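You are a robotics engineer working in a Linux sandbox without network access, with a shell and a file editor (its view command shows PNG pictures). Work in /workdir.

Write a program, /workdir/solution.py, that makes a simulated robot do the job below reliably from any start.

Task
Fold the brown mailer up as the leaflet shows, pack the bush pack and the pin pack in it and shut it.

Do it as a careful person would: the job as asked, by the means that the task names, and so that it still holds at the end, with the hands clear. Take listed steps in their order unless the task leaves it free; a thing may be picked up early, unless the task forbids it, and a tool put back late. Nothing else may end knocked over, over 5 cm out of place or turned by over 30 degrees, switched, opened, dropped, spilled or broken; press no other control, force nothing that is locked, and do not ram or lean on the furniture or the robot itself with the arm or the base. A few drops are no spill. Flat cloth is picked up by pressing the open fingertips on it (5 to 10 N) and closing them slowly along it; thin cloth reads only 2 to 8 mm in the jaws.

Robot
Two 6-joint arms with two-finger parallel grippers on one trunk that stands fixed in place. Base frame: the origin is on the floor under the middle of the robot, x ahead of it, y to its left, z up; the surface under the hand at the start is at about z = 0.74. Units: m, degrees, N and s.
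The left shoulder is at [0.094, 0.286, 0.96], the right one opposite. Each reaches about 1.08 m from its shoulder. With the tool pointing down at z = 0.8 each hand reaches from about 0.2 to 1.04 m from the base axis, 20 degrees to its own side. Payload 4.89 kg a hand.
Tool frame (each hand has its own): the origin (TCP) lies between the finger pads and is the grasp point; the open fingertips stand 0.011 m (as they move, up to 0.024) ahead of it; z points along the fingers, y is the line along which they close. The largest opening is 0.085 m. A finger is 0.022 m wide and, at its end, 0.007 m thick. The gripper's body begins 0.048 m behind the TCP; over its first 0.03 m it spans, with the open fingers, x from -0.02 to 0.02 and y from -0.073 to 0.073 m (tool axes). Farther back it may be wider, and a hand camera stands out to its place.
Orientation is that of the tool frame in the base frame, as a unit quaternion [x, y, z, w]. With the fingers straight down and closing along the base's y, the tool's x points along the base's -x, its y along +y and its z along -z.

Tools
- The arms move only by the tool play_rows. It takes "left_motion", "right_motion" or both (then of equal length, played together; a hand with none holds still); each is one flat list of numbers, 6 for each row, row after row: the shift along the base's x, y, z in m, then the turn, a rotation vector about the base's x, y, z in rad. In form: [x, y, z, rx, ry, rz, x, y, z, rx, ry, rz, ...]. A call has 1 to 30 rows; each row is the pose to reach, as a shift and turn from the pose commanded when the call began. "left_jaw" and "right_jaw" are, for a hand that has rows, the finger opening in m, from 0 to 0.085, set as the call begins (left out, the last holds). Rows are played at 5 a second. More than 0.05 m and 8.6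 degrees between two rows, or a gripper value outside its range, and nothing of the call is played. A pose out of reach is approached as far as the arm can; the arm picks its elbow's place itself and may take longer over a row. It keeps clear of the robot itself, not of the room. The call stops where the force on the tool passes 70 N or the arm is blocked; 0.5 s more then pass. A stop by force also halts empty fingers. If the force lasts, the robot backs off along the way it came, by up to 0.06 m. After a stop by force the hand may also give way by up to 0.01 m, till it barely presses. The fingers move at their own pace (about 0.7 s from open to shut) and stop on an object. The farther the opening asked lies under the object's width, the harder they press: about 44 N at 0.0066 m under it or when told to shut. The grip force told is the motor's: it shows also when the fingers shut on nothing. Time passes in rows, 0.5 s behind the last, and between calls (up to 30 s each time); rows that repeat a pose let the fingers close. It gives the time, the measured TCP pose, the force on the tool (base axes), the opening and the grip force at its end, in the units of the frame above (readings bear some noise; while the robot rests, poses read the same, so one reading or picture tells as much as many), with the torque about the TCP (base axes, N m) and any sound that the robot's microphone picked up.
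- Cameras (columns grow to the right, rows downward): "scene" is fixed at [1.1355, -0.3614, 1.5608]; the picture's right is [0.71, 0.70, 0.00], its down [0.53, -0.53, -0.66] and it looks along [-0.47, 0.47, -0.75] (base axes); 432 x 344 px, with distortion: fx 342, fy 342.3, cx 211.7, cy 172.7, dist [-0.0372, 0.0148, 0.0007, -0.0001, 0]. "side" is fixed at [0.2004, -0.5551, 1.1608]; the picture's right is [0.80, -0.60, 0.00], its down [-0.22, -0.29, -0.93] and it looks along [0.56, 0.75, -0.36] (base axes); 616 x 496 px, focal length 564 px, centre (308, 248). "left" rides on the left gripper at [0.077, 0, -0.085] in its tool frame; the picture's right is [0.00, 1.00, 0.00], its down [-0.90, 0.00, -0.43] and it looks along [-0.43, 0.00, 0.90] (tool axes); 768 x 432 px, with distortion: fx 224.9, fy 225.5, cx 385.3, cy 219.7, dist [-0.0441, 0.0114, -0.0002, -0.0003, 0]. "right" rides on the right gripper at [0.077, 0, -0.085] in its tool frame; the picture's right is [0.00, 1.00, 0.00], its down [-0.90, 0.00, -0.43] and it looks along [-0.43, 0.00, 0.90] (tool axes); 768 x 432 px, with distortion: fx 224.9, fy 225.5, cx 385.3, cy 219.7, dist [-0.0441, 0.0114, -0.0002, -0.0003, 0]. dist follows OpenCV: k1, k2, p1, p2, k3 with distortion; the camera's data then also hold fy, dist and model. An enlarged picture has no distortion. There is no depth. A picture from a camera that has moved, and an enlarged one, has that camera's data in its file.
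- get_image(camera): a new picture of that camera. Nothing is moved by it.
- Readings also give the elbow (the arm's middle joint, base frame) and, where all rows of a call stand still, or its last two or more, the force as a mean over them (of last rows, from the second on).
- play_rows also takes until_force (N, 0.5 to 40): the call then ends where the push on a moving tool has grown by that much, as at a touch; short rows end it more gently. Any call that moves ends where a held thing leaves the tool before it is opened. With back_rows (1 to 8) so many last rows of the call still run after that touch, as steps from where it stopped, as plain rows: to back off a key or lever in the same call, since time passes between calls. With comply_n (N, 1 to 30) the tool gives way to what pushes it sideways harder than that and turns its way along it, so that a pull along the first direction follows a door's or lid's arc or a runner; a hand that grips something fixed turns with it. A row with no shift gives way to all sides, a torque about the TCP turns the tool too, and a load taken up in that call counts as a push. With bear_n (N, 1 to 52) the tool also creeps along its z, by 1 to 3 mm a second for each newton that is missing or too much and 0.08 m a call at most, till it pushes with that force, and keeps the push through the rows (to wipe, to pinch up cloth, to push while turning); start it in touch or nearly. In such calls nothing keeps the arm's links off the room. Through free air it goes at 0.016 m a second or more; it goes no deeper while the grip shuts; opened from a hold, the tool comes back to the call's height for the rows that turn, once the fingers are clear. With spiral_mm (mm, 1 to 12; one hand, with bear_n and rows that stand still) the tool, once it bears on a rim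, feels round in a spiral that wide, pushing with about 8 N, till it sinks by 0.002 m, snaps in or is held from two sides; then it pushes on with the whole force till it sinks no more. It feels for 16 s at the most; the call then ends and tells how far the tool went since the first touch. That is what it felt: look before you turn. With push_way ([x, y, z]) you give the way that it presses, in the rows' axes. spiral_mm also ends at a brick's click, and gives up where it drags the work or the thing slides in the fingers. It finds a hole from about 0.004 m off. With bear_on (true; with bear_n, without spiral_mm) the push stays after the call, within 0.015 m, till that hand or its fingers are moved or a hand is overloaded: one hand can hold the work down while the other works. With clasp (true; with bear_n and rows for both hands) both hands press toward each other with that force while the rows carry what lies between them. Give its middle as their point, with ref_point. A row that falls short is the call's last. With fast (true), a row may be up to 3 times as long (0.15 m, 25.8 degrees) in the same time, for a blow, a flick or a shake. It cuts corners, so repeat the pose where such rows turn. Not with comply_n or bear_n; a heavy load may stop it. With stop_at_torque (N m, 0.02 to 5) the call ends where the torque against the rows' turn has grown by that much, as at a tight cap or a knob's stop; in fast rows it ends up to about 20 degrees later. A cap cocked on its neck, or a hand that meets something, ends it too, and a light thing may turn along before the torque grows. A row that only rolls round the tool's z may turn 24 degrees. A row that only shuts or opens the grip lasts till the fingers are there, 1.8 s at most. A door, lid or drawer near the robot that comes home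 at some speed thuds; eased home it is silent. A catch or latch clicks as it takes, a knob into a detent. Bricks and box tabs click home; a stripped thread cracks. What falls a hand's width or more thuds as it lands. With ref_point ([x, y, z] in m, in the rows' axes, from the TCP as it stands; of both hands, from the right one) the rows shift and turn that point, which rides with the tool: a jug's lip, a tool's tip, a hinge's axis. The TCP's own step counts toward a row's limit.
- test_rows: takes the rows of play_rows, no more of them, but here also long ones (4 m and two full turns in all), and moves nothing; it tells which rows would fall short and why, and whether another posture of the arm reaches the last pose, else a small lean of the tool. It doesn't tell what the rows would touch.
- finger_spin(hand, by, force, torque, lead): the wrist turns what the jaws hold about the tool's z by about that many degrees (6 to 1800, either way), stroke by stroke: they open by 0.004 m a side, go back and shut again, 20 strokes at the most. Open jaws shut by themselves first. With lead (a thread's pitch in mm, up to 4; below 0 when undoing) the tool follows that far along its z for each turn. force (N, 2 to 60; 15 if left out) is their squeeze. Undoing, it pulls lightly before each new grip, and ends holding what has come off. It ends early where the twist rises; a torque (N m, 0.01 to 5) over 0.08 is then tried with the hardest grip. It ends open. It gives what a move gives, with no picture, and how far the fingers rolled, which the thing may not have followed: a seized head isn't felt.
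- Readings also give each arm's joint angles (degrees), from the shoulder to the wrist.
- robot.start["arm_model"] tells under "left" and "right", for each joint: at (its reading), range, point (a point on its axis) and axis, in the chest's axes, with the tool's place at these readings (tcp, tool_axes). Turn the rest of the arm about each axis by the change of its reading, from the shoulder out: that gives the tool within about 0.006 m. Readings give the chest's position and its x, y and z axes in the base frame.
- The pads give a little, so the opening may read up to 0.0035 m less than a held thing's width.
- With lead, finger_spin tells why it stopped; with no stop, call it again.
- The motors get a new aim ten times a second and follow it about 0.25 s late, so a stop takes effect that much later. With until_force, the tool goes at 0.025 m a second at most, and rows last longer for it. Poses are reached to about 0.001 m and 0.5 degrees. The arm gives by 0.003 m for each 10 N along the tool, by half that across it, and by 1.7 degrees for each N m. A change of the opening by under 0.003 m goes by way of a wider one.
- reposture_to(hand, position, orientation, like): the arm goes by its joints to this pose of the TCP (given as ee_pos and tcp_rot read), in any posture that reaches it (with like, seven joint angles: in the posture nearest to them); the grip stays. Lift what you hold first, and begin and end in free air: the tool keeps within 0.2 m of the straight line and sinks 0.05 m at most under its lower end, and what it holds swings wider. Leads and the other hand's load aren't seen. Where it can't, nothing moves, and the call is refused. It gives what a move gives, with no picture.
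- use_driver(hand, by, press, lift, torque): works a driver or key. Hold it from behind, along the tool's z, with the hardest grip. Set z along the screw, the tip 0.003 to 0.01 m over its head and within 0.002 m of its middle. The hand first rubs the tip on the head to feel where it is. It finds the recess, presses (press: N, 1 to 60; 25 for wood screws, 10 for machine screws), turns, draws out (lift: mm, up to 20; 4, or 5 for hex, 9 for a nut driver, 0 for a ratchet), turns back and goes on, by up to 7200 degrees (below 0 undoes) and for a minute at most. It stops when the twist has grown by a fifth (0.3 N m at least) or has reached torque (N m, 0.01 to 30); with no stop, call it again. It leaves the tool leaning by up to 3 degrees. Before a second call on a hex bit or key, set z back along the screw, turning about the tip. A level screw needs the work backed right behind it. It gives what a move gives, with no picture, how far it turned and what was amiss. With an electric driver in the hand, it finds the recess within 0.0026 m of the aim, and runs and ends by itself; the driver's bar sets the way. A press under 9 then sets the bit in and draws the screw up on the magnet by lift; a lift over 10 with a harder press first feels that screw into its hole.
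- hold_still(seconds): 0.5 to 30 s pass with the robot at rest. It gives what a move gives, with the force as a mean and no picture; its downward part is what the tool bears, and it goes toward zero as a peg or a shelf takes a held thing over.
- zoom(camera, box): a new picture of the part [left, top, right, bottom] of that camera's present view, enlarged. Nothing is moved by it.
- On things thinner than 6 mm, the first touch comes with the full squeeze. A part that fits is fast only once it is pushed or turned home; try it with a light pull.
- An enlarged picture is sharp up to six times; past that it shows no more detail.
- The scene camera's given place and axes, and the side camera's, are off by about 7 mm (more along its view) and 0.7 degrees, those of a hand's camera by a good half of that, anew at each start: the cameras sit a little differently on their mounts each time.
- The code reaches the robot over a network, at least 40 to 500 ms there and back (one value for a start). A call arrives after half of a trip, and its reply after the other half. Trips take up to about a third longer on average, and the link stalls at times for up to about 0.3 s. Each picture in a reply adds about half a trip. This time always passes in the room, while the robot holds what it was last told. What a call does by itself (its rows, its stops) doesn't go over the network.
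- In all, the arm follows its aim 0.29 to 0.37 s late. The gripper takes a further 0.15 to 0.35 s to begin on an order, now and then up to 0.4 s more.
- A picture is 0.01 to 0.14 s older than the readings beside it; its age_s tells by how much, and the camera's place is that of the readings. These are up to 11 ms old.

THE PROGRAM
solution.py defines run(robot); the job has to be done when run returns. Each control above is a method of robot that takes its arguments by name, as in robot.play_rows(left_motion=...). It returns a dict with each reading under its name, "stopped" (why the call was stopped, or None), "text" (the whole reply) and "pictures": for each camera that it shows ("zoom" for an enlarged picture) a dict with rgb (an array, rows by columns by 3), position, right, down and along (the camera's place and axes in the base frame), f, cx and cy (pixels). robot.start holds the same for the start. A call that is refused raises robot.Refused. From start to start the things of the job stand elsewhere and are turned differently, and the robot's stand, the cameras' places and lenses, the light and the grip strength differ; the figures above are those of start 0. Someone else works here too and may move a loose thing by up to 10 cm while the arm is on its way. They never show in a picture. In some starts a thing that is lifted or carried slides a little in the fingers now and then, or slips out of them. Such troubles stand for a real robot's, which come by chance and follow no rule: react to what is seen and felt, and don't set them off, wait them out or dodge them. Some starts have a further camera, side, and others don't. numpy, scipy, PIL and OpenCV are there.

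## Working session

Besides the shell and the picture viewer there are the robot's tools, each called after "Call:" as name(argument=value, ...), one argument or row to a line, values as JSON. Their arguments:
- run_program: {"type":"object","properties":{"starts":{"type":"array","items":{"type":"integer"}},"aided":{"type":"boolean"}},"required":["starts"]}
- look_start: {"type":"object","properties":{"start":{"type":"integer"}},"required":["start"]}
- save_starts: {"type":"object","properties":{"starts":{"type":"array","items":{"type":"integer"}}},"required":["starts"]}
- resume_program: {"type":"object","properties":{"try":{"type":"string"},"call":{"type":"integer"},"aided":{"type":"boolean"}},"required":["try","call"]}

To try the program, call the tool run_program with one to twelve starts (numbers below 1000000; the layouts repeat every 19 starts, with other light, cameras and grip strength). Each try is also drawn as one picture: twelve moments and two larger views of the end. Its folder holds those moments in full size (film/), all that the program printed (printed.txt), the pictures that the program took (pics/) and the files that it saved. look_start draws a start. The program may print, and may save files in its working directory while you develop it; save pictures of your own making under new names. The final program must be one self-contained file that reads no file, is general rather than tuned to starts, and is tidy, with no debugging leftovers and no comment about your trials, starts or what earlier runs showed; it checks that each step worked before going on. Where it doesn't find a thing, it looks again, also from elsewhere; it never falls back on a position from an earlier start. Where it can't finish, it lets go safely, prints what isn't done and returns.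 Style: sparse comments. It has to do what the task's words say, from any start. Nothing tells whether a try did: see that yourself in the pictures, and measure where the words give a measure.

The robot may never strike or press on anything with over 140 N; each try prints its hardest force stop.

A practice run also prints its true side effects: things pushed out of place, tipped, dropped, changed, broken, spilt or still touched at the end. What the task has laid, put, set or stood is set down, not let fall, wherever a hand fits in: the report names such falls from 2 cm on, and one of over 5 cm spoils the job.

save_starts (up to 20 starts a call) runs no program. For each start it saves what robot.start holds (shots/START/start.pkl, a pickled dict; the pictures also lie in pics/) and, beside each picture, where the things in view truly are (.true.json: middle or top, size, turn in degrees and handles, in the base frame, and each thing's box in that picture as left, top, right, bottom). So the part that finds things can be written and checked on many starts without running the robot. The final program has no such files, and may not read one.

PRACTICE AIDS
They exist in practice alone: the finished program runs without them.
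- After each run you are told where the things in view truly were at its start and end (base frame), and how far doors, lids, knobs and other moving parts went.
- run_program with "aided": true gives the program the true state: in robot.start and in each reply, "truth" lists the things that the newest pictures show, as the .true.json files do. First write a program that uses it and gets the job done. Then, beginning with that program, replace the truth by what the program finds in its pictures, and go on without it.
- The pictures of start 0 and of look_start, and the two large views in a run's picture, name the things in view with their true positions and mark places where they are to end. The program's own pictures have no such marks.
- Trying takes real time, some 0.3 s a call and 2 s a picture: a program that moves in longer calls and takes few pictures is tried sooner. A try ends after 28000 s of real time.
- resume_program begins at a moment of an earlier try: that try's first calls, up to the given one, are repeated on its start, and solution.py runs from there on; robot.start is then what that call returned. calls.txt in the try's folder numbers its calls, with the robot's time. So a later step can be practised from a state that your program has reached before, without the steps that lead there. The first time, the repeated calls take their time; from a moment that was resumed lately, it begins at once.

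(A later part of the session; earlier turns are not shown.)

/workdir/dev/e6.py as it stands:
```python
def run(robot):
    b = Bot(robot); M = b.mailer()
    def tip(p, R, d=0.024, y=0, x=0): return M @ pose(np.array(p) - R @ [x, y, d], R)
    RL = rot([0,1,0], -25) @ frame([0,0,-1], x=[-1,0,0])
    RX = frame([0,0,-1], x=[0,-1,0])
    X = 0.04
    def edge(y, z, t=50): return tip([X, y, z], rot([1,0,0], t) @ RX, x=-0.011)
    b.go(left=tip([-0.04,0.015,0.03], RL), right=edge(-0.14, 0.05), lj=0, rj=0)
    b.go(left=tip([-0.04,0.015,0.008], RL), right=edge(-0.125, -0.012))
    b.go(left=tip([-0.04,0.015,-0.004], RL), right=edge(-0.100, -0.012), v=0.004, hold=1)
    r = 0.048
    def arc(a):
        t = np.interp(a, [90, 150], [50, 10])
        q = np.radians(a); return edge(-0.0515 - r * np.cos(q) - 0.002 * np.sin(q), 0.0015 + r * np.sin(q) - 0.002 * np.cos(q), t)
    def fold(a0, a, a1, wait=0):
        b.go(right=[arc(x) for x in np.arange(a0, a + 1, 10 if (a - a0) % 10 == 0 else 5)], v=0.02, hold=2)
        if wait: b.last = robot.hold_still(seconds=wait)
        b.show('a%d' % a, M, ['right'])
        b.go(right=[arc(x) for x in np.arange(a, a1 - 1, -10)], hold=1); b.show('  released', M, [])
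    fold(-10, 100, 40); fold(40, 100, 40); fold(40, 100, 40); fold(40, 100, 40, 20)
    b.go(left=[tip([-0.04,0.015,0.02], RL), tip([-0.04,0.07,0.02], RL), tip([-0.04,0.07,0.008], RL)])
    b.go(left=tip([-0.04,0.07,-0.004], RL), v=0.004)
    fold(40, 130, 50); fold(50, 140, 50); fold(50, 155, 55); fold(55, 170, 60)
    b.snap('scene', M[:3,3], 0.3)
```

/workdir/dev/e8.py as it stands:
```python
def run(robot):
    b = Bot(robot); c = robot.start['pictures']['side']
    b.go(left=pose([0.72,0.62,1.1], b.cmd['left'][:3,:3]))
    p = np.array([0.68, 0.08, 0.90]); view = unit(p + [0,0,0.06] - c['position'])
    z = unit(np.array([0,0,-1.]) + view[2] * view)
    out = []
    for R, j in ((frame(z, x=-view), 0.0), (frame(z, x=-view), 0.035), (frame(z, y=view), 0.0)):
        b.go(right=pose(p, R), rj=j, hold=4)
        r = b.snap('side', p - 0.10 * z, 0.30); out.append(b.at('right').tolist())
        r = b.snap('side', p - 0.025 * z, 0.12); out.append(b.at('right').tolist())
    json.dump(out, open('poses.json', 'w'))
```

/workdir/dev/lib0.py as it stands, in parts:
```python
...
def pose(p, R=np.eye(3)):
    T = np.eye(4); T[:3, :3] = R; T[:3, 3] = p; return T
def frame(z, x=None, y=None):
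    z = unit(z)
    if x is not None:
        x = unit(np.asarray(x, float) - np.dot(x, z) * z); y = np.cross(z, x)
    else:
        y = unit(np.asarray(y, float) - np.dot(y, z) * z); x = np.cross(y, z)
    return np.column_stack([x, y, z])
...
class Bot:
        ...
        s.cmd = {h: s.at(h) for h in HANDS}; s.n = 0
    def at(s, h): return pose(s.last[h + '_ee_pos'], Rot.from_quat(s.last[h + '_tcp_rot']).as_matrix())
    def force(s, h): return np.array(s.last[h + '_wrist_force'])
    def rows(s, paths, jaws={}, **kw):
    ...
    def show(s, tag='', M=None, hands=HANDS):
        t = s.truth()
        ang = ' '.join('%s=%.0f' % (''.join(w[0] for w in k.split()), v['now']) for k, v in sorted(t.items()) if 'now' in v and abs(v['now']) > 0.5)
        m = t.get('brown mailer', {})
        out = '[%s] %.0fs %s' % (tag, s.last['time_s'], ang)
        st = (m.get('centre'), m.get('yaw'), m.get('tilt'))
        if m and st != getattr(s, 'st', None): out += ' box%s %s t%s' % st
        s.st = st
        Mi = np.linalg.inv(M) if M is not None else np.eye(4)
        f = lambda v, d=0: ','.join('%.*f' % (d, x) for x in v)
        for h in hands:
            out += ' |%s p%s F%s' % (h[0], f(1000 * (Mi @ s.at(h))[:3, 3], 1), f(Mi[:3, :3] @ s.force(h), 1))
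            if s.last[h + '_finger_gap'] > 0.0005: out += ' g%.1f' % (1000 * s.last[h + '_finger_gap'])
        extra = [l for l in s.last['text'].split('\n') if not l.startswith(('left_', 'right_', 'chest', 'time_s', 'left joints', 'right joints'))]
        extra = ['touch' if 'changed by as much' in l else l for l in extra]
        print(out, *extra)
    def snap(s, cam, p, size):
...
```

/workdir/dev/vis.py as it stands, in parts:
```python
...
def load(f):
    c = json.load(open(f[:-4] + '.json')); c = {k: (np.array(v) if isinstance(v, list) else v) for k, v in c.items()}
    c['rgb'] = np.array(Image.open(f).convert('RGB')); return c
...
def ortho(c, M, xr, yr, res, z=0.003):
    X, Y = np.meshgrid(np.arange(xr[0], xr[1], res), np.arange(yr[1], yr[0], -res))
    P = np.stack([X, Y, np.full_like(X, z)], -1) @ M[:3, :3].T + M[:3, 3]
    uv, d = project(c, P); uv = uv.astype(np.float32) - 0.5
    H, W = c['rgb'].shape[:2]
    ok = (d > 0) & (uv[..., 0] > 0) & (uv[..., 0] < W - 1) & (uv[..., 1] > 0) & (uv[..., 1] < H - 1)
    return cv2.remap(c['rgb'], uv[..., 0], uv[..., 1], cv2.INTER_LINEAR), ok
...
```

Call:
run_program(
  starts=[14],
)

```text
start 14: the program ran to its end; ended at 15 s after 10 calls; force stops 0; side effects: none; picture: runs/013_start14/film.png
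truly, at the start (base frame, m): brown mailer middle [0.777, -0.059, 0.741], turned -85.0 degrees; bush pack middle [0.932, 0.208, 0.748], turned -159.0 degrees; brown mailer inside top [0.781, -0.059, 0.743], turned -85.0 degrees; pin pack middle [0.873, -0.523, 0.748], turned -107.0 degrees; brown mailer left inner wall middle [0.762, 0.121, 0.741], turned to -0.0 degrees (shut 90.0, open 0.0); brown mailer left wall top middle [0.765, 0.09, 0.741], turned to -0.0 degrees (shut 90.0, open 0.0); brown mailer left outer wall middle [0.767, 0.058, 0.741], turned to -0.0 degrees (shut 90.0, open 0.0); brown mailer left front ear middle [0.689, 0.041, 0.741], turned to -0.0 degrees (shut 90.0, open 0.0); brown mailer left back ear middle [0.847, 0.054, 0.741], turned to 0.0 degrees (shut 90.0, open 0.0); brown mailer left lid wing middle [0.928, 0.052, 0.741], turned to 0.0 degrees (shut 90.0, open 0.0); brown mailer front wall middle [0.697, -0.066, 0.741], turned to 0.0 degrees (shut 90.0, open 0.0); brown mailer back wall middle [0.858, -0.053, 0.741], turned to -0.0 degrees (shut 90.0, open 0.0); brown mailer right front ear middle [0.707, -0.173, 0.741], turned to -0.0 degrees (shut 90.0, open 0.0); brown mailer lid middle [0.936, -0.046, 0.741], turned to -0.0 degrees (shut 90.0, open 0.0); brown mailer right inner wall middle [0.792, -0.24, 0.741], turned to -0.0 degrees (shut 90.0, open 0.0); brown mailer right wall top middle [0.79, -0.209, 0.741], turned to -0.0 degrees (shut 90.0, open 0.0)
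truly, at the end (base frame, m): brown mailer middle [0.777, -0.059, 0.741], turned -85.0 degrees; bush pack middle [0.932, 0.208, 0.748], turned -159.0 degrees; brown mailer inside top [0.781, -0.059, 0.743], turned -85.0 degrees; pin pack middle [0.873, -0.523, 0.748], turned -107.0 degrees; brown mailer left front ear middle [0.689, 0.041, 0.741], turned to -0.0 degrees (shut 90.0, open 0.0); brown mailer left wall top middle [0.765, 0.09, 0.741], turned to -0.0 degrees (shut 90.0, open 0.0); brown mailer left outer wall middle [0.767, 0.058, 0.741], turned to -0.0 degrees (shut 90.0, open 0.0); brown mailer left inner wall middle [0.762, 0.121, 0.741], turned to -0.0 degrees (shut 90.0, open 0.0); brown mailer front wall middle [0.697, -0.066, 0.741], turned to 0.0 degrees (shut 90.0, open 0.0); brown mailer left back ear middle [0.847, 0.054, 0.741], turned to 0.0 degrees (shut 90.0, open 0.0); brown mailer back wall middle [0.858, -0.053, 0.741], turned to -0.0 degrees (shut 90.0, open 0.0); brown mailer left lid wing middle [0.928, 0.052, 0.741], turned to 0.0 degrees (shut 90.0, open 0.0); brown mailer right front ear middle [0.707, -0.173, 0.741], turned to -0.0 degrees (shut 90.0, open 0.0); brown mailer right outer wall middle [0.787, -0.176, 0.741], turned to -0.0 degrees (shut 90.0, open 0.0); brown mailer lid middle [0.936, -0.046, 0.741], turned to -0.0 degrees (shut 90.0, open 0.0); brown mailer right back ear middle [0.865, -0.16, 0.741], turned to 0.0 degrees (shut 90.0, open 0.0)
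truly, parts that move: brown mailer left inner wall turns from 90 (shut) to 0 (open) degrees: -0 at the start, -0 to -0 on the way, -0 at the end; brown mailer left wall top turns from 90 (shut) to 0 (open) degrees: -0 at the start, -0 to -0 on the way, -0 at the end; brown mailer left outer wall turns from 90 (shut) to 0 (open) degrees: -0 at the start, -0 to -0 on the way, -0 at the end; brown mailer left front ear turns from 90 (shut) to 0 (open) degrees: -0 at the start, -0 to -0 on the way, -0 at the end; brown mailer left back ear turns from 90 (shut) to 0 (open) degrees: 0 at the start, 0 to 0 on the way, 0 at the end; brown mailer left lid wing turns from 90 (shut) to 0 (open) degrees: 0 at the start, 0 to 0 on the way, 0 at the end; brown mailer front wall turns from 90 (shut) to 0 (open) degrees: 0 at the start, 0 to 0 on the way, 0 at the end; brown mailer back wall turns from 90 (shut) to 0 (open) degrees: -0 at the start, -0 to -0 on the way, -0 at the end
```

```bash
cd /workdir; R=$(ls -d runs/* | tail -1); ls $R; python3 - <<'E'
import sys; sys.path.insert(0,'/workdir/dev')
from vis import *; from lib0 import *
R=sorted(glob.glob('/workdir/runs/*'))[-1]
P=json.load(open(glob.glob(R+'/**/poses.json',recursive=True)[0]))
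fs=sorted(glob.glob(R+'/pics/*zoom.png'))
outs=[]
for k in range(3):
    T=np.array(P[2*k]); ax=T[:3,1] if k<2 else T[:3,0]
    M=pose(T[:3,3],np.column_stack([ax,-T[:3,2],np.cross(ax,-T[:3,2])]))
    out=None
    for f in fs[2*k:2*k+2]:
        im,ok=ortho(load(f),M,(-0.12,0.12),(-0.04,0.26),0.0004,z=0)
        if out is None: out=im
        out[ok]=im[ok]
    out=(255*(out/255.)**0.6).astype(np.uint8)
    for mm in range(-120,121,20):
        x=int((mm+120)/0.4); out[:,min(x,599)]=out[:,min(x,599)]//2+np.array([100,0,0],np.uint8); cv2.putText(out,str(mm),(x+2,12),0,0.4,(255,255,0))
    for mm in range(-40,260,20):
        y=min(int((260-mm)/0.4),749); out[y]=out[y]//2+np.array([100,0,0],np.uint8); cv2.putText(out,str(-mm),(2,y-2),0,0.4,(255,255,0))
    outs.append(out)
Image.fromarray(np.hstack(outs)).save('/workdir/pics/o.png')
E
```

```text
calls.txt
film
film.png
pics
poses.json
printed.txt
solution.py
```

View /workdir/pics/o.png

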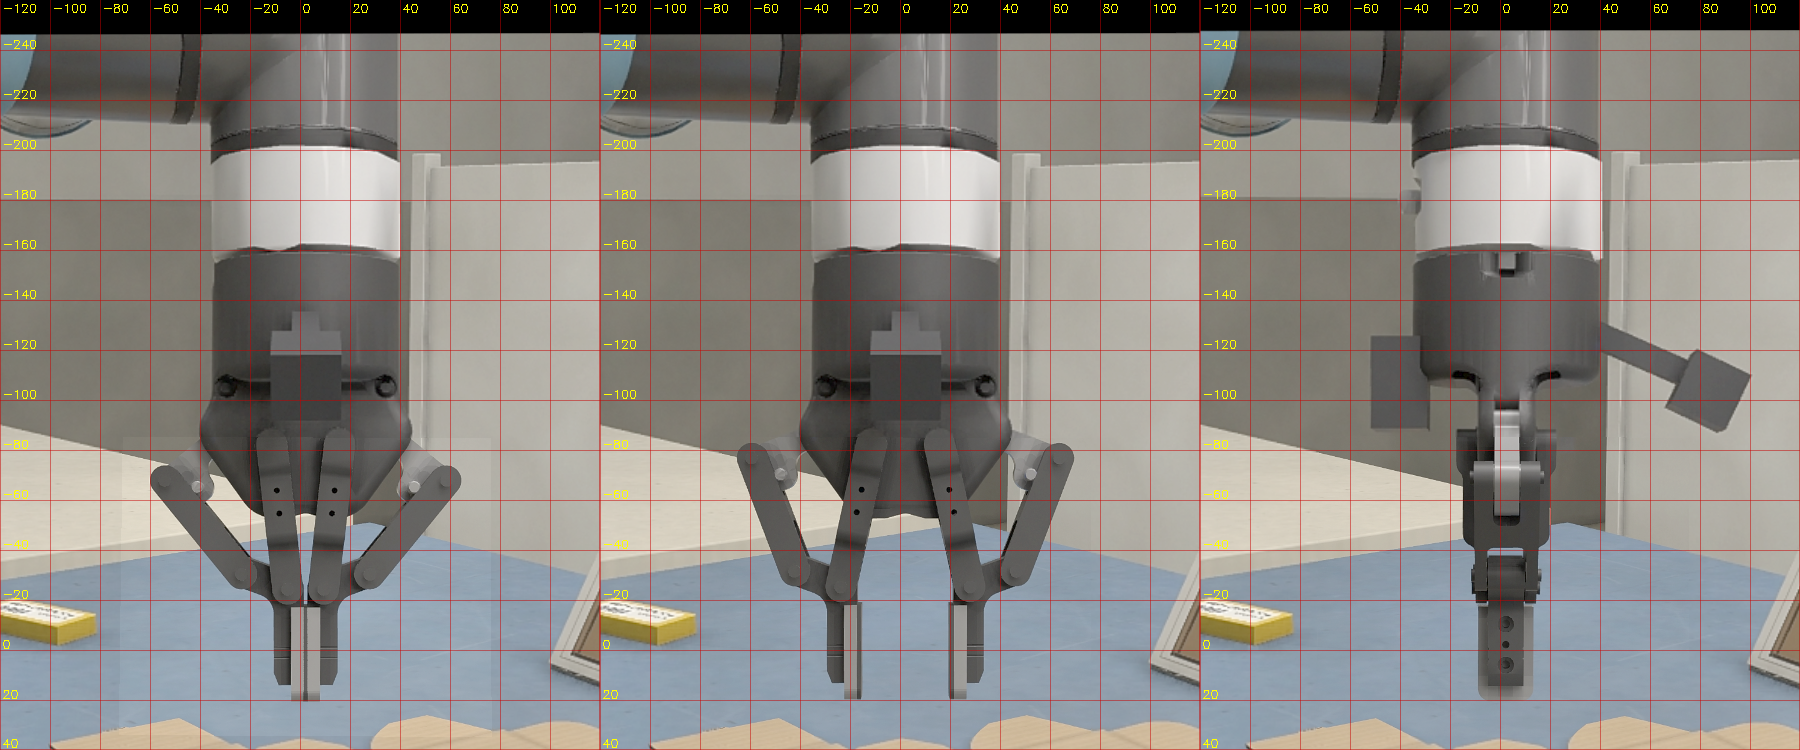

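```bash
cd /workdir; python3 - <<'E'
import sys,pickle; sys.path.insert(0,'/workdir/dev')
from vis import *; from lib0 import *
M=pose([0,0,0.74],np.array([[0,1,0],[-1,0,0],[0,0,1.]]))
outs=[]
for s in range(19):
    d=pickle.load(open(f'shots/{s}/start.pkl','rb'))['pictures']
    out=None
    for k in ('left','right','side','scene'):
        im,ok=ortho(d[k],M,(-0.8,0.8),(0.45,1.35),0.0036,z=0)
        g=im.astype(int); ok&=(g.max(2)>55)
        if out is None: out=im.copy()
        out[ok]=im[ok]
    for x in (0.6,0.7,1.0): out[int((1.35-x)/0.0036),::4]=(255,0,0)
    out[::4,222]=(255,0,0)
    cv2.putText(out,str(s),(4,16),0,0.6,(255,255,0),2)
    outs.append(out)
outs.append(outs[0]*0)
Image.fromarray(np.vstack([np.hstack(outs[i:i+4]) for i in range(0,20,4)])).save('pics/o.png')
E
MUJOCO_GL=osmesa python3 -c "
import mujoco
m=mujoco.MjModel.from_xml_string('<mujoco><worldbody><geom size=\"1\"/></worldbody></mujoco>');r=mujoco.Renderer(m,100,100);print('osmesa ok')" 2>&1 | tail -1; MUJOCO_GL=egl python3 -c "
import mujoco
m=mujoco.MjModel.from_xml_string('<mujoco><worldbody><geom size=\"1\"/></worldbody></mujoco>');r=mujoco.Renderer(m,100,100);print('egl ok')" 2>&1 | tail -1
```

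```text
AttributeError: 'NoneType' object has no attribute 'glGetError'
AttributeError: 'NoneType' object has no attribute 'eglQueryString'
```

View /workdir/pics/o.png

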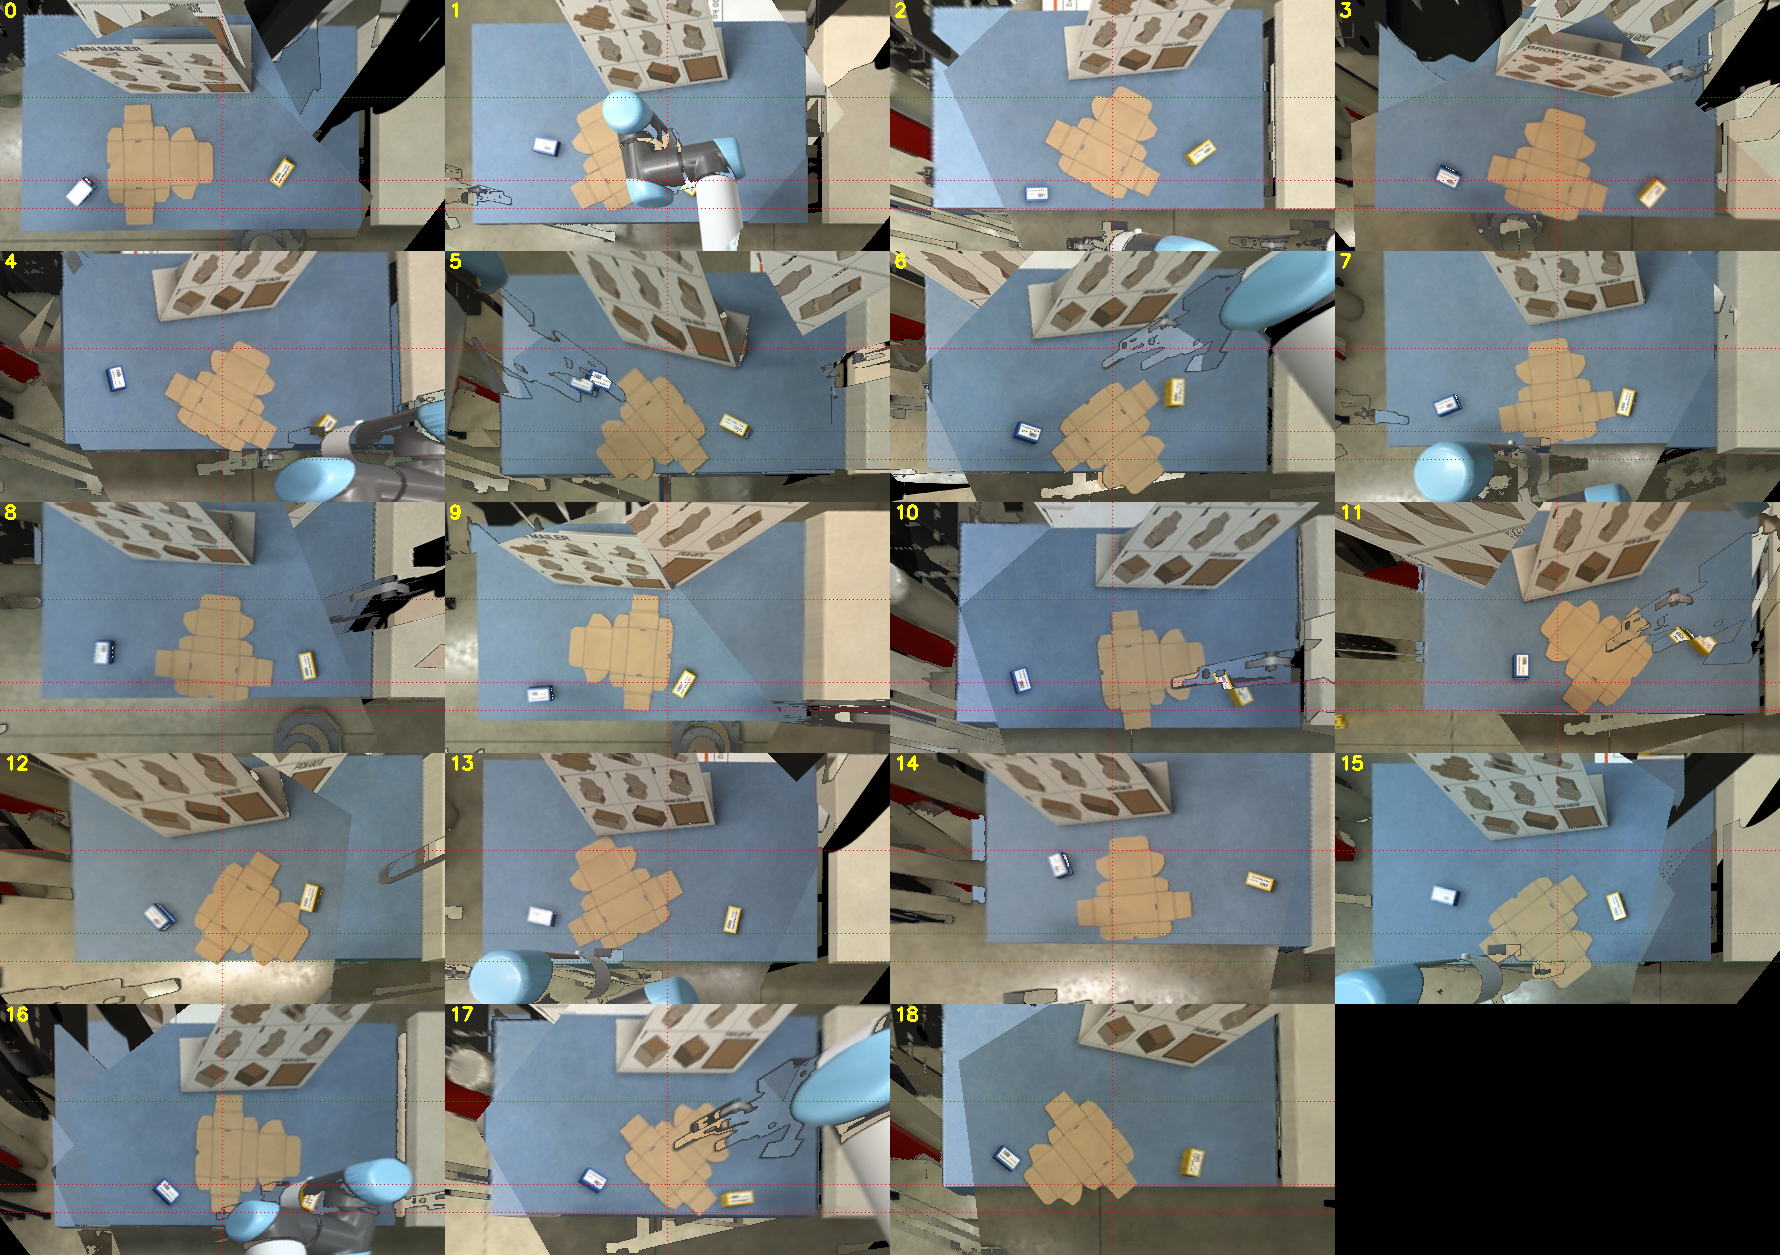

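```bash
cd /workdir; python3 - <<'E'
import json,glob,numpy as np
acc={}
for s in range(19):
    th={}
    for f in glob.glob(f'shots/{s}/pics/*.true.json'):
        for t in json.load(open(f))['things']: th[t['name']]=t
    m=th['brown mailer']; c=np.array(m['centre'][:2])
    ps=[(t,np.array(t['centre'][:2])-c) for t in th.values() if 'pivot' in t]
    a=np.radians(m['yaw']); R=np.array([[np.cos(a),np.sin(a)],[-np.sin(a),np.cos(a)]])
    for t,_ in ps:
        acc.setdefault(t['name'][13:].replace('left ','').replace('right ',''),[]).append(np.abs(np.r_[R@(np.array(t['pivot'][:2])-c),R@(np.array(t['centre'][:2])-c)]))
for k,v in acc.items(): print(k,len(v),np.round(1000*np.mean(v,0),1))
E
cat > dev/mock.py <<'E'
import mujoco, numpy as np, pickle, cv2, sys
from scipy.spatial.transform import Rotation as Rot
from scipy.spatial import ConvexHull
from PIL import Image
HANDS = ('left', 'right')
AM = pickle.load(open('/workdir/shots/0/start.pkl', 'rb'))['arm_model']
def fk(h, q, full=False):
    a = AM[h]; T = np.eye(4); pts = []; axs = []
    for i in (0, 1, 3, 4, 5, 6):
        p = np.array(a['point'][i]) + [0, 0, 0.96]; w = np.array(a['axis'][i]); w = w / np.linalg.norm(w)
        pts.append(T[:3, :3] @ p + T[:3, 3]); axs.append(T[:3, :3] @ w)
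        R = Rot.from_rotvec(w * np.radians(q[i] - a['at'][i])).as_matrix()
        S = np.eye(4); S[:3, :3] = R; S[:3, 3] = p - R @ p; T = T @ S
    E = np.eye(4); E[:3, :3] = np.array(a['tool_axes']).T; E[:3, 3] = np.array(a['tcp']) + [0, 0, 0.96]
    T = T @ E
    return (T, pts, axs) if full else T
def ik(h, q, G, n=12):
    q = np.array(q, float); rg = np.array(AM[h]['range']); idx = [0, 1, 3, 4, 5, 6]
    for _ in range(n):
        T, pts, axs = fk(h, q, True)
        e = np.r_[G[:3, 3] - T[:3, 3], 0.2 * Rot.from_matrix(G[:3, :3] @ T[:3, :3].T).as_rotvec()]
        if np.linalg.norm(e) < 2e-4: break
        J = np.array([np.r_[np.cross(w, T[:3, 3] - p), 0.2 * w] for p, w in zip(pts, axs)]).T
        q[idx] += np.degrees(np.clip(J.T @ np.linalg.solve(J @ J.T + 2e-5 * np.eye(6), e), -0.3, 0.3))
        q = np.clip(q, rg[:, 0], rg[:, 1])
    return q, np.linalg.norm(e)
def links(h, q):
    T, p, w = fk(h, q, True); z = T[:3, 2]; t = T[:3, 3]
    w2 = t - 0.242 * z; w1c = p[4]
    side = np.sign((p[3] - w1c) @ w[3]) * w[3]
    e = p[2] + w[2] * ((p[3] - p[2]) @ w[2])
    d = (w2 - w1c) / np.linalg.norm(w2 - w1c)
    return [(p[2], p[1] + w[1] * ((p[2] - p[1]) @ w[1]), 0.055), (e, p[3], 0.045), (p[3], w1c + side * 0.0, 0.045), (w1c - d * 0.02, w2, 0.04), (w2 - z * 0.015, t - z * 0.14, 0.04)]
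def segd(a, b, c, d):
    t = np.linspace(0, 1, 12)[:, None]; P = a + t * (b - a); u = d - c
    s = np.clip((P - c) @ u / (u @ u + 1e-12), 0, 1)[:, None]
    return np.linalg.norm(P - c - s * u, axis=1).min()
def mirror(P): return [(-x, y) for x, y in P]
def flipy(P): return [(x, -y) for x, y in P]
EAR = [(86.5,55),(128,55),(132,59),(132,92),(108,106),(86.5,107)]
WING = [(78,111),(87,113),(100,122),(112,135),(125,153),(125,184),(78,200)]
def rect(x0, x1, y0, y1): return [(x0,y0),(x1,y0),(x1,y1),(x0,y1)]
PANELS = {'base': (None, None, None, [rect(-79.3,79.3,-50,50)] + [rect(s*79.3,s*86.5,t*11,t*50) for s in (1,-1) for t in (1,-1)] + [rect(s*84,s*86.5,-11,11) for s in (1,-1)], 0),
  'front wall': ('base', (0,-51.5), (-1,0), [rect(-85,85,-109.4,-53)], 170),
  'back wall': ('base', (0,51.5), (1,0), [rect(-85,85,53,109.4)], 170),
  'lid': ('back wall', (0,109.4), (1,0), [rect(-76.5,76.5,110.5,208)], 153),
  'tuck flap': ('lid', (0,208), (1,0), [[(-72.5,209),(72.5,209),(72.5,246),(68,255),(58,260),(-58,260),(-68,255),(-72.5,246)]], 145)}
for n, s in (('right', 1), ('left', -1)):
    m = (lambda P: P) if s > 0 else mirror
    PANELS[n + ' front ear'] = ('front wall', (s*85,-81), (0,-s), [m(flipy(EAR))], 52)
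    PANELS[n + ' back ear'] = ('back wall', (s*85,81), (0,-s), [m(EAR)], 52)
    PANELS[n + ' lid wing'] = ('lid', (s*76.5,155), (0,-s), [m(WING)], 89)
    PANELS[n + ' outer wall'] = ('base', (s*88,0), (0,-s), [m(rect(88.5,146,-52.7,52.7))], 103)
    PANELS[n + ' wall top'] = (n + ' outer wall', (s*146,0), (0,-s), [m(rect(146,153,-48.5,48.5))], 97)
    PANELS[n + ' inner wall'] = (n + ' wall top', (s*153,0), (0,-s), [m([(153,-48.3),(209,-45.5),(209,45.5),(153,48.3)])], 97)
def depth(g): return 0.024 - 0.0572 + np.sqrt(0.0575**2 - (g / 2 - 0.0057)**2)
class Refused(Exception): pass
class Mock:
    Refused = Refused
    def __init__(s, xy=(0.72, 0.0), yaw=-90, edge=0.66, sett=0.555, packs=((0.8, 0.4, 0), (0.8, -0.4, 0)), angles={}, hands=None, limit=95):
        s.edge = edge; s.sett = sett; s.meshes = {}
        def mesh(name, V): s.meshes[name] = np.array(V); return '<geom name="%s" type="mesh" mesh="%s" %%s/>' % (name, name)
        def body(n):
            par, pv, ax, polys, _ = PANELS[n]; o = np.array(pv or (0, 0)); po = np.array(PANELS[par][1] or (0, 0)) if par else o
            x = '<body name="%s" pos="%f %f 0">' % (n, *((o - po) / 1000)) if par else '<body name="base" pos="%f %f 0.7415" euler="0 0 %f"><freejoint/>' % (*xy, yaw)
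            top = limit if 'top' in n else 178
            if par: x += '<joint name="%s" axis="%f %f 0" armature="2e-5" damping="0.002" range="-120 %f" solreflimit="0.004 1"/>' % (n, *ax, top)
            for i, P in enumerate(polys):
                x += mesh('%s#%d' % (n, i), [((a - o[0]) / 1000, (b - o[1]) / 1000, z) for a, b in P for z in (-0.0015, 0.0015)]) % 'density="200" friction="0.4"'
            return x + ''.join(body(k) for k, v in PANELS.items() if v[0] == n) + '</body>'
        card = body('base'); hx = ''; act = ''; eq = ''
        def box(x0, x1, y0, y1, z0, z1): return [(a / 1000, b / 1000, c / 1000) for a in (x0, x1) for b in (y0, y1) for c in (z0, z1)]
        def prism(yz, hw): return [(x / 1000, y / 1000, z / 1000) for y, z in yz for x in (-hw, hw)]
        def cyl(r, z0, z1): return [(r / 1000 * np.cos(a), r / 1000 * np.sin(a), z / 1000) for a in np.arange(12) * np.pi / 6 for z in (z0, z1)]
        for k, h in enumerate(HANDS):
            G = 'contype="%d" conaffinity="%d" friction="0.7" mass="0.02"' % (2 << k, 7 - (2 << k))
            hx += '<body name="%s" gravcomp="1">' % h
            for a, ax in zip('xyz', np.eye(3)):
                hx += '<joint name="%s%s" type="slide" axis="%f %f %f" armature="2" damping="150"/>' % (h, a, *ax); act += '<position joint="%s%s" kp="3000"/>' % (h, a)
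            for a, ax in zip('abc', np.eye(3)):
                hx += '<joint name="%s%s" axis="%f %f %f" armature="0.02" damping="1.6"/>' % (h, a, *ax); act += '<position joint="%s%s" kp="34"/>' % (h, a)
            hx += '<inertial pos="0 0 0" mass="0.1" diaginertia="0.001 0.001 0.001"/><body name="%s tool" gravcomp="1" quat="0 0 1 0">' % h
            hx += mesh(h + ' palm', prism([(20,-50.5),(-20,-50.5),(42,-85),(-42,-85),(37,-106),(-37,-106)], 12)) % G
            hx += mesh(h + ' body', cyl(38, -104, -205)) % G + mesh(h + ' sidebox', box(-55, -30, -15, 15, -122, -84)) % G + mesh(h + ' camera', box(64, 98, -14, 14, -117, -84)) % G + mesh(h + ' bracket', box(36, 70, -6, 6, -126, -104)) % G
            for sg, nm in ((1, 'p'), (-1, 'n')):
                hx += '<body name="%s finger%s" gravcomp="1"><joint name="%s%s" type="slide" axis="0 %d 0" armature="0.5" damping="%d" range="-0.001 0.0428"/><joint name="%s%sz" type="slide" axis="0 0 1" armature="0.2"/>' % (h, nm, h, nm, sg, 250, h, nm)
                pad = [(x / 1000, sg * y / 1000, z / 1000) for y in (0, 6.5) for x, z in ((11,-13.5),(-11,-13.5),(11,21),(-11,21),(9,24),(-9,24))]
                hx += mesh(h + ' pad' + nm, pad) % G
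                hx += mesh(h + ' back' + nm, prism([(sg * y, z) for y, z in ((6.5,17.5),(11,17.5),(12.7,14.5),(12.7,-20),(6.5,-20))], 7)) % G
                hx += mesh(h + ' heel' + nm, prism([(sg * y, z) for y, z in ((1.5,-17),(12,-14),(28,-21),(31,-27),(27,-33),(2,-26))], 13)) % G + '</body>'
                for part in ('coupler', 'link'):
                    L = 24.7 if part == 'coupler' else 29
                    hx += '<geom name="%s %s%s" type="box" size="%f 0.006 %f" %s/>' % (h, part, nm, 0.017 if part == 'coupler' else 0.019, (L + 5) / 1000, G)
                    s.meshes['%s %s%s' % (h, part, nm)] = np.array(box(-17, 17, -6, 6, -L - 5, L + 5))
                y = np.linspace(0, 0.0425, 20); c = np.polyfit(y, [depth(2 * v) - 0.024 for v in y], 4)[::-1]
                eq += '<joint joint1="%s%sz" joint2="%s%s" polycoef="%s" solref="0.003 1" solimp="0.99 0.999 0.001"/>' % (h, nm, h, nm, ' '.join(map(str, c)))
            eq += '<joint joint1="%sp" joint2="%sn" solref="0.003 1" solimp="0.99 0.999 0.001"/>' % (h, h)
            act += '<position joint="%sp" kp="26000" forcerange="-88 88"/>' % h
            hx += '</body></body>'
        px = ''
        for nm, (x, y, a), sz in zip(('bush pack', 'pin pack'), packs, ((41, 27, 8), (46, 22, 8))):
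            px += '<body name="%s" pos="%f %f 0.748" euler="0 0 %f"><freejoint/>%s</body>' % (nm, x, y, a, mesh(nm, box(-sz[0], sz[0], -sz[1], sz[1], -8, 8)) % 'mass="0.06" friction="0.4"')
        assets = ''.join('<mesh name="%s" vertex="%s"/>' % (n, ' '.join('%.6f' % v for v in V.ravel())) for n, V in s.meshes.items() if 'coupler' not in n and 'link' not in n)
        xml = '''<mujoco><option timestep="0.001" integrator="implicitfast" cone="elliptic" impratio="10"><flag midphase="disable" multiccd="enable"/></option>
<default><geom solref="0.003 1" solimp="0.95 0.99 0.001"/></default><asset>%s</asset><worldbody>
<geom name="table" type="box" size="0.375 0.6 0.015" pos="%f 0 0.725" friction="0.4"/>%s%s%s</worldbody><equality>%s</equality><actuator>%s</actuator></mujoco>''' % (assets, edge + 0.375, card, hx, px, eq, act)
        s.m = m = mujoco.MjModel.from_xml_string(xml); s.d = d = mujoco.MjData(m)
        s.names = [n for n in PANELS if n != 'base']
        s.qa = np.array([m.joint(n).qposadr[0] for n in s.names]); s.jid = np.array([m.joint(n).id for n in s.names])
        s.len = np.array([PANELS[n][4] for n in s.names]) / 170.
        s.mx = np.full(len(s.names), 8.3); s.held = np.zeros(len(s.names))
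        for n, (now, mx) in angles.items():
            i = s.names.index(n); d.qpos[s.qa[i]] = np.radians(now); s.mx[i] = mx; s.held[i] = 1
        s.cmd = {}; s.aim = {}; s.q = {}; s.jaw = {}; s.jawnow = {}; s.eul = {}
        for k, h in enumerate(HANDS):
            T = np.eye(4); T[:3, :3] = np.diag([-1., 1, -1]); T[:3, 3] = [0.6, 0.3 - 0.6 * k, 1.02]
            s.q[h], _ = ik(h, AM[h]['at'], T, 50)
            s.cmd[h] = T; s.aim[h] = np.r_[T[:3, 3], 0, 0, 0]; s.eul[h] = np.zeros(3); s.jaw[h] = s.jawnow[h] = 0.085
            a = m.joint(h + 'x').qposadr[0]; d.qpos[a:a + 6] = s.aim[h]
            for nm in 'pn': d.qpos[m.joint(h + nm).qposadr[0]] = 0.0425; d.qpos[m.joint(h + nm + 'z').qposadr[0]] = -0.013
        s.frames = []; s.touch = {}; s.warn = set(); s.F = {h: np.zeros(3) for h in HANDS}; s.ncall = 0; s.film = None; s.lastfilm = 0
        for _ in range(20): s.tick()
        s.start = s.reply(None); s.start['arm_model'] = AM
    def tick(s, goal={}):
        m, d = s.m, s.d
        q = np.degrees(d.qpos[s.qa]); grow = q > s.mx + 0.01
        s.held = np.where(grow, s.held * np.exp(-(q - s.mx).clip(0) / 8), np.where(q > s.mx * 0.8, s.held + (1 - s.held) * 0.02 / 5, s.held)); s.mx = np.maximum(s.mx, q)
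        rest = np.maximum(0, (s.sett + 0.065 * s.held * (s.mx > 10)) * s.mx - 4.6); r0 = np.maximum(0, s.sett * s.mx - 4.6)
        m.jnt_stiffness[s.jid] = s.len * np.interp(s.mx, [8, 60], [0.16, 0.19]) / np.radians(s.mx - r0); m.qpos_spring[s.qa] = np.radians(rest)
        for k, h in enumerate(HANDS):
            T = goal.get(h, s.cmd[h]); e = Rot.from_matrix(T[:3, :3] @ np.diag([-1., 1, -1])).as_euler('XYZ')
            e = e + 2 * np.pi * np.round((s.eul[h] - e) / 2 / np.pi); s.eul[h] = e
            s.aim[h] += (np.r_[T[:3, 3], e] - s.aim[h]) * 0.2
            s.jawnow[h] += np.clip(s.jaw[h] - s.jawnow[h], -0.0024, 0.0024)
            d.ctrl[7 * k:7 * k + 6] = s.aim[h]; d.ctrl[7 * k + 6] = s.jawnow[h] / 2
            y = d.qpos[m.joint(h + 'p').qposadr[0]]; dz = depth(2 * y) - 0.024
            A = np.array([0.0245 + y, -0.0265 + dz]); th = np.interp(y, [0, 0.0175, 0.0425], [0.66, 0.33, -0.1])
            B = A + 0.0494 * np.array([np.sin(th), -np.cos(th)]); C = np.array([0.007 + y, -0.0205 + dz]); D = np.array([0.013, -0.078])
            for sg, nm in ((1, 'p'), (-1, 'n')):
                for part, (u, v) in (('coupler', (A, B)), ('link', (C, D))):
                    g = m.geom('%s %s%s' % (h, part, nm)); c = (u + v) / 2; an = -np.arctan2(sg * (u - v)[0], (u - v)[1])
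                    g.pos = [0, sg * c[0], c[1]]; g.quat = [np.cos(an / 2), np.sin(an / 2), 0, 0]; m.geom_sameframe[g.id] = 0
        mujoco.mj_step(m, d, 20)
        F = {h: np.zeros(3) for h in HANDS}; f = np.zeros(6)
        for i in range(d.ncon):
            c = d.contact[i]; n = [m.geom(g).name for g in (c.geom1, c.geom2)]
            hand = [x.split()[0] if m.geom_contype[g] > 1 else None for x, g in zip(n, (c.geom1, c.geom2))]
            if hand[0] or hand[1]:
                mujoco.mj_contactForce(m, d, i, f); w = c.frame.reshape(3, 3).T @ f[:3]
                if hand[0]: F[hand[0]] -= w
                if hand[1]: F[hand[1]] += w
                if hand[1] and not hand[0]: n = n[::-1]
                key = n[0][0].upper() + '.' + n[0].split()[1].rstrip('pn') + '>' + ''.join(x[0] for x in n[1].split('#')[0].split())
                if f[0] > 0.05: s.touch[key] = max(s.touch.get(key, 0), f[0])
        for h in HANDS: s.F[h] += (F[h] - s.F[h]) * 0.4
        if s.film and d.time - s.lastfilm > s.film: s.lastfilm = d.time; s.shot()
    def tool(s, h):
        b = s.d.body(h + ' tool'); T = np.eye(4); T[:3, :3] = b.xmat.reshape(3, 3); T[:3, 3] = b.xpos; return T
    def reply(s, stopped):
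        r = dict(stopped=stopped, time_s=s.d.time, pictures={})
        for h in HANDS:
            T = s.tool(h); r[h + '_ee_pos'] = T[:3, 3].tolist(); r[h + '_tcp_rot'] = Rot.from_matrix(T[:3, :3]).as_quat().tolist()
            r[h + '_wrist_force'] = s.F[h].tolist(); r[h + '_finger_gap'] = max(0, 2 * s.d.joint(h + 'p').qpos[0]); r[h + '_joint angles'] = list(s.q[h]); r[h + '_gripper_force'] = 0
        r['truth'] = [dict(name='brown mailer ' + n, now=float(np.degrees(s.d.qpos[a]))) for n, a in zip(s.names, s.qa)]
        for n, k in (('brown mailer', 'base'), ('bush pack', 'bush pack'), ('pin pack', 'pin pack')):
            b = s.d.body(k); R = b.xmat.reshape(3, 3)
            r['truth'].append(dict(name=n, centre=np.round(b.xpos, 3).tolist(), yaw=round(float(np.degrees(np.arctan2(R[1, 0], R[0, 0]))), 0), tilt=int(round(np.degrees(np.arccos(min(1, R[2, 2])))))))
        r['text'] = stopped or 'time_s'
        return r
    def notes(s):
        out = ' '.join('%s:%.0f' % kv for kv in s.touch.items()) + ' ' + ' '.join(sorted(s.warn)); s.touch = {}; s.warn = set(); return out.strip()
    def check(s, goal):
        for h, T in goal.items():
            s.q[h], e = ik(h, s.q[h], T); rg = np.array(AM[h]['range'])
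            if e > 0.002: s.warn.add('!REACH-' + h)
            for i in (1, 3, 4, 5, 6):
                if min(s.q[h][i] - rg[i, 0], rg[i, 1] - s.q[h][i]) < (15 if i == 3 else 5): s.warn.add('!lim%d-%s' % (i, h))
            if abs(np.sin(np.radians(s.q[h][5]))) < 0.25: s.warn.add('!sing-' + h)
        L = [links(h, s.q[h]) for h in HANDS]
        gap = min(segd(a, b, c, d) - r - t for a, b, r in L[0] for c, d, t in L[1])
        if gap < 0.02: s.warn.add('!arms<%d' % (10 * int(gap * 100 + 1)))
        for h, l in zip(HANDS, L):
            for a, b, r in l[1:4]:
                if min(p[2] - r if p[0] + r > s.edge else 9 for p in (a, b)) < 0.76: s.warn.add('!low-' + h)
    def play_rows(s, left_motion=None, right_motion=None, left_jaw=None, right_jaw=None, until_force=None, **kw):
        s.ncall += 1
        rows = {h: np.reshape(v, (-1, 6)) for h, v in zip(HANDS, (left_motion, right_motion)) if v is not None}
        for h, j in zip(HANDS, (left_jaw, right_jaw)):
            if j is not None: assert h in rows and 0 <= j <= 0.085; s.jaw[h] = j
        C = {h: s.cmd[h].copy() for h in rows}; F0 = {h: s.F[h].copy() for h in rows}; stop = None
        def at(h, v):
            T = C[h].copy(); T[:3, 3] += v[:3]; T[:3, :3] = Rot.from_rotvec(v[3:]).as_matrix() @ T[:3, :3]; return T
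        n = len(next(iter(rows.values()))); assert n <= 30
        for i in range(n):
            A = {h: s.cmd[h].copy() for h in rows}; B = {h: at(h, rows[h][i]) for h in rows}
            rv = {h: Rot.from_matrix(B[h][:3, :3] @ A[h][:3, :3].T).as_rotvec() for h in rows}
            dist = max(np.linalg.norm(B[h][:3, 3] - A[h][:3, 3]) for h in rows); ang = max(np.degrees(np.linalg.norm(v)) for v in rv.values())
            assert dist <= 0.05 and ang <= 8.6, (dist, ang)
            s.check(B); k = max(10, int(dist / 0.025 / 0.02)) if until_force else 10
            for j in range(k):
                t = (j + 1) / k
                for h in rows:
                    T = A[h].copy(); T[:3, 3] += t * (B[h][:3, 3] - A[h][:3, 3]); T[:3, :3] = Rot.from_rotvec(t * rv[h]).as_matrix() @ T[:3, :3]; s.cmd[h] = T
                s.tick()
                for h in rows:
                    if np.linalg.norm(s.F[h]) > 70: stop = 'FORCE STOP ' + h
                    elif until_force and np.linalg.norm(s.F[h] - F0[h]) > until_force: stop = 'changed by as much'
                if stop: break
            if stop:
                for h in rows: s.cmd[h][:3, 3] = s.tool(h)[:3, 3]
                break
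        for _ in range(35): s.tick()
        return s.reply(stop)
    def hold_still(s, seconds):
        for _ in range(int(seconds / 0.02)): s.tick()
        return s.reply(None)
    def zoom(s, **k): return s.reply(None)
    def shot(s, tag='', views=((-50, 30), (0, 5), (90, 5)), size=300, span=0.36):
        m, d = s.m, s.d; bb = d.body('base'); Rb = bb.xmat.reshape(3, 3); yaw = np.arctan2(Rb[1, 0], Rb[0, 0]); c0 = np.array([*bb.xpos[:2], 0.74 + span * 0.28])
        ims = []
        for az, el in views:
            az = np.radians(az - 90) + yaw; el = np.radians(el)
            v = np.array([np.cos(az) * np.cos(el), np.sin(az) * np.cos(el), np.sin(el)]); r = np.cross([0, 0, 1], v); r /= np.linalg.norm(r); u = np.cross(v, r)
            im = np.full((size, size, 3), 235, np.uint8); Z = np.full((size, size), -9.); yy, xx = np.mgrid[:size, :size]
            def draw(V, col):
                P = np.stack([(V - c0) @ r / span * size + size / 2, size / 2 - (V - c0) @ u / span * size, (V - c0) @ v], 1)
                H = ConvexHull(V)
                for tri, eq in zip(H.simplices, H.equations):
                    nv = eq[:3] @ v
                    if nv < 0.01: continue
                    mask = np.zeros((size, size), np.uint8); cv2.fillConvexPoly(mask, np.round(P[tri, :2] * 16).astype(np.int32), 1, shift=4)
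                    k = mask > 0; z = P[tri[0], 2] - ((xx[k] - P[tri[0], 0]) * (eq[:3] @ r) - (yy[k] - P[tri[0], 1]) * (eq[:3] @ u)) * span / size / nv
                    z = np.clip(z, P[tri, 2].min(), P[tri, 2].max()); f = z > Z[k]; k[k] = f; Z[k] = z[f]
                    im[k] = np.array(col) * (0.65 + 0.35 * (eq[:3] @ (0.5 * v + 0.75 * u + 0.42 * r)))
            draw(np.array([(x, y, z) for x in (s.edge, s.edge + 0.75) for y in (-0.6, 0.6) for z in (0.71, 0.74)]), (120, 150, 200))
            for n, V in s.meshes.items():
                g = m.geom(n)
                if g.type[0] == 7: b = d.body(int(g.bodyid[0])); W = V @ b.xmat.reshape(3, 3).T + b.xpos
                else: W = V @ d.geom(n).xmat.reshape(3, 3).T + d.geom(n).xpos
                col = (255, 220, 40) if 'pack' in n else ((250, 170, 90) if 'ear' in n or 'wing' in n else (235, 215, 150) if 'inner' in n or 'tuck' in n else (215, 175, 125)) if '#' in n else (110, 170, 110) if n[0] == 'l' else (190, 110, 120)
                draw(W, col)
            for h in HANDS:
                for a, b, rr in links(h, s.q[h])[1:4]:
                    S = np.array([(1,0,0),(-1,0,0),(0,1,0),(0,-1,0),(0,0,1),(0,0,-1)] + [(x*.577,y*.577,z*.577) for x in (1,-1) for y in (1,-1) for z in (1,-1)]) * rr
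                    draw(np.r_[a + S, b + S], (170, 200, 170) if h == 'left' else (210, 170, 175))
            im[(np.abs(cv2.Laplacian(Z, cv2.CV_64F)) > 0.006)] //= 2
            ims.append(im)
        im = np.hstack(ims); cv2.putText(im, '%s %.0fs' % (tag, d.time), (3, 14), 0, 0.5, (0, 0, 0)); s.frames.append(im)
    def save(s, path='/workdir/pics/m.png', cols=2, pick=None):
        f = s.frames if pick is None else [s.frames[i] for i in pick]
        f = f + [f[0] * 0] * (-len(f) % cols)
        Image.fromarray(np.vstack([np.hstack(f[i:i + cols]) for i in range(0, len(f), cols)])).save(path)
E
cat > dev/t1.py <<'E'
import sys,time; sys.path.insert(0,'/workdir/dev')
from mock import *
exec(open('/workdir/dev/lib0.py').read()); exec(open('/workdir/dev/e6.py').read().replace("b.snap('scene', M[:3,3], 0.3)","").replace("fold(40, 100, 40); fold(40, 100, 40); fold(40, 100, 40, 20)",""))
r=Mock(xy=(0.724,0.026),yaw=-91,edge=0.655)
o=Bot.show
def show(s,tag='',*a): o(s,tag,*a); print('     ',r.notes()); r.shot(tag) if tag[0]=='a' else 0
Bot.show=show
t=time.time(); run(r); print(time.time()-t, r.d.time); r.save(pick=[0,2])
E
python3 dev/t1.py
```

```text
front ear 31 [ 85.   81.2 107.5  79.1]
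front wall 16 [ 0.4 51.5  0.5 80.3]
outer wall 28 [ 88.3   0.5 117.6   0.7]
wall top 30 [146.4   0.6 149.9   0.7]
inner wall 25 [153.2   0.7 181.3   0.9]
back ear 25 [ 85.   81.2 107.4  79.2]
back wall 16 [ 0.4 51.5  0.4 80.8]
lid wing 26 [ 77.  157.8  98.1 159.7]
tuck flap 12 [  1.1 209.    1.2 234.7]
lid 12 [  0.6 109.6   0.7 159.6]
[a100] 10s fw=96 box[0.724, 0.026, 0.742] -91.0 t0 |r p40.1,-70.9,59.3 F0.2,-4.0,0.9
      L.pad>b:9 R.pad>fw:2
[  released] 13s fw=50
      L.pad>b:8 R.pad>fw:2
[a130] 19s fw=126 lbe=1 |r p40.0,-43.1,57.8 F0.2,-3.8,1.7
      L.pad>b:8 L.pad>bw:9 R.pad>fw:2
[  released] 21s fw=67 lbe=1 box[0.725, 0.026, 0.742] -91.0 t0
      R.pad>fw:2 L.pad>bw:9
[a140] 24s fw=136 lbe=1 lfe=-1 rfe=-1 |r p39.9,-34.4,54.9 F-0.3,-3.1,3.1
      L.pad>bw:9 R.pad>fw:3
[  released] 27s fw=74 lbe=1
      R.pad>fw:3 L.pad>bw:9
[a155] 33s fw=150 lfe=-10 rfe=-10 box[0.725, 0.025, 0.742] -90.0 t0 |r p40.0,-24.2,47.9 F-0.0,-0.6,7.9
      L.pad>bw:9 R.pad>fw:4
[  released] 36s fw=82 lbe=1
      R.pad>fw:4 L.pad>bw:9
[a170] 42s fw=165 lfe=-23 rfe=-23 |r p39.9,-19.3,37.0 F-0.2,0.7,10.4
      L.pad>bw:9 R.pad>fw:5
[  released] 45s fw=91 lbe=1
      R.pad>fw:5 L.pad>bw:9
18.74757409095764 45.09999999998559
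```

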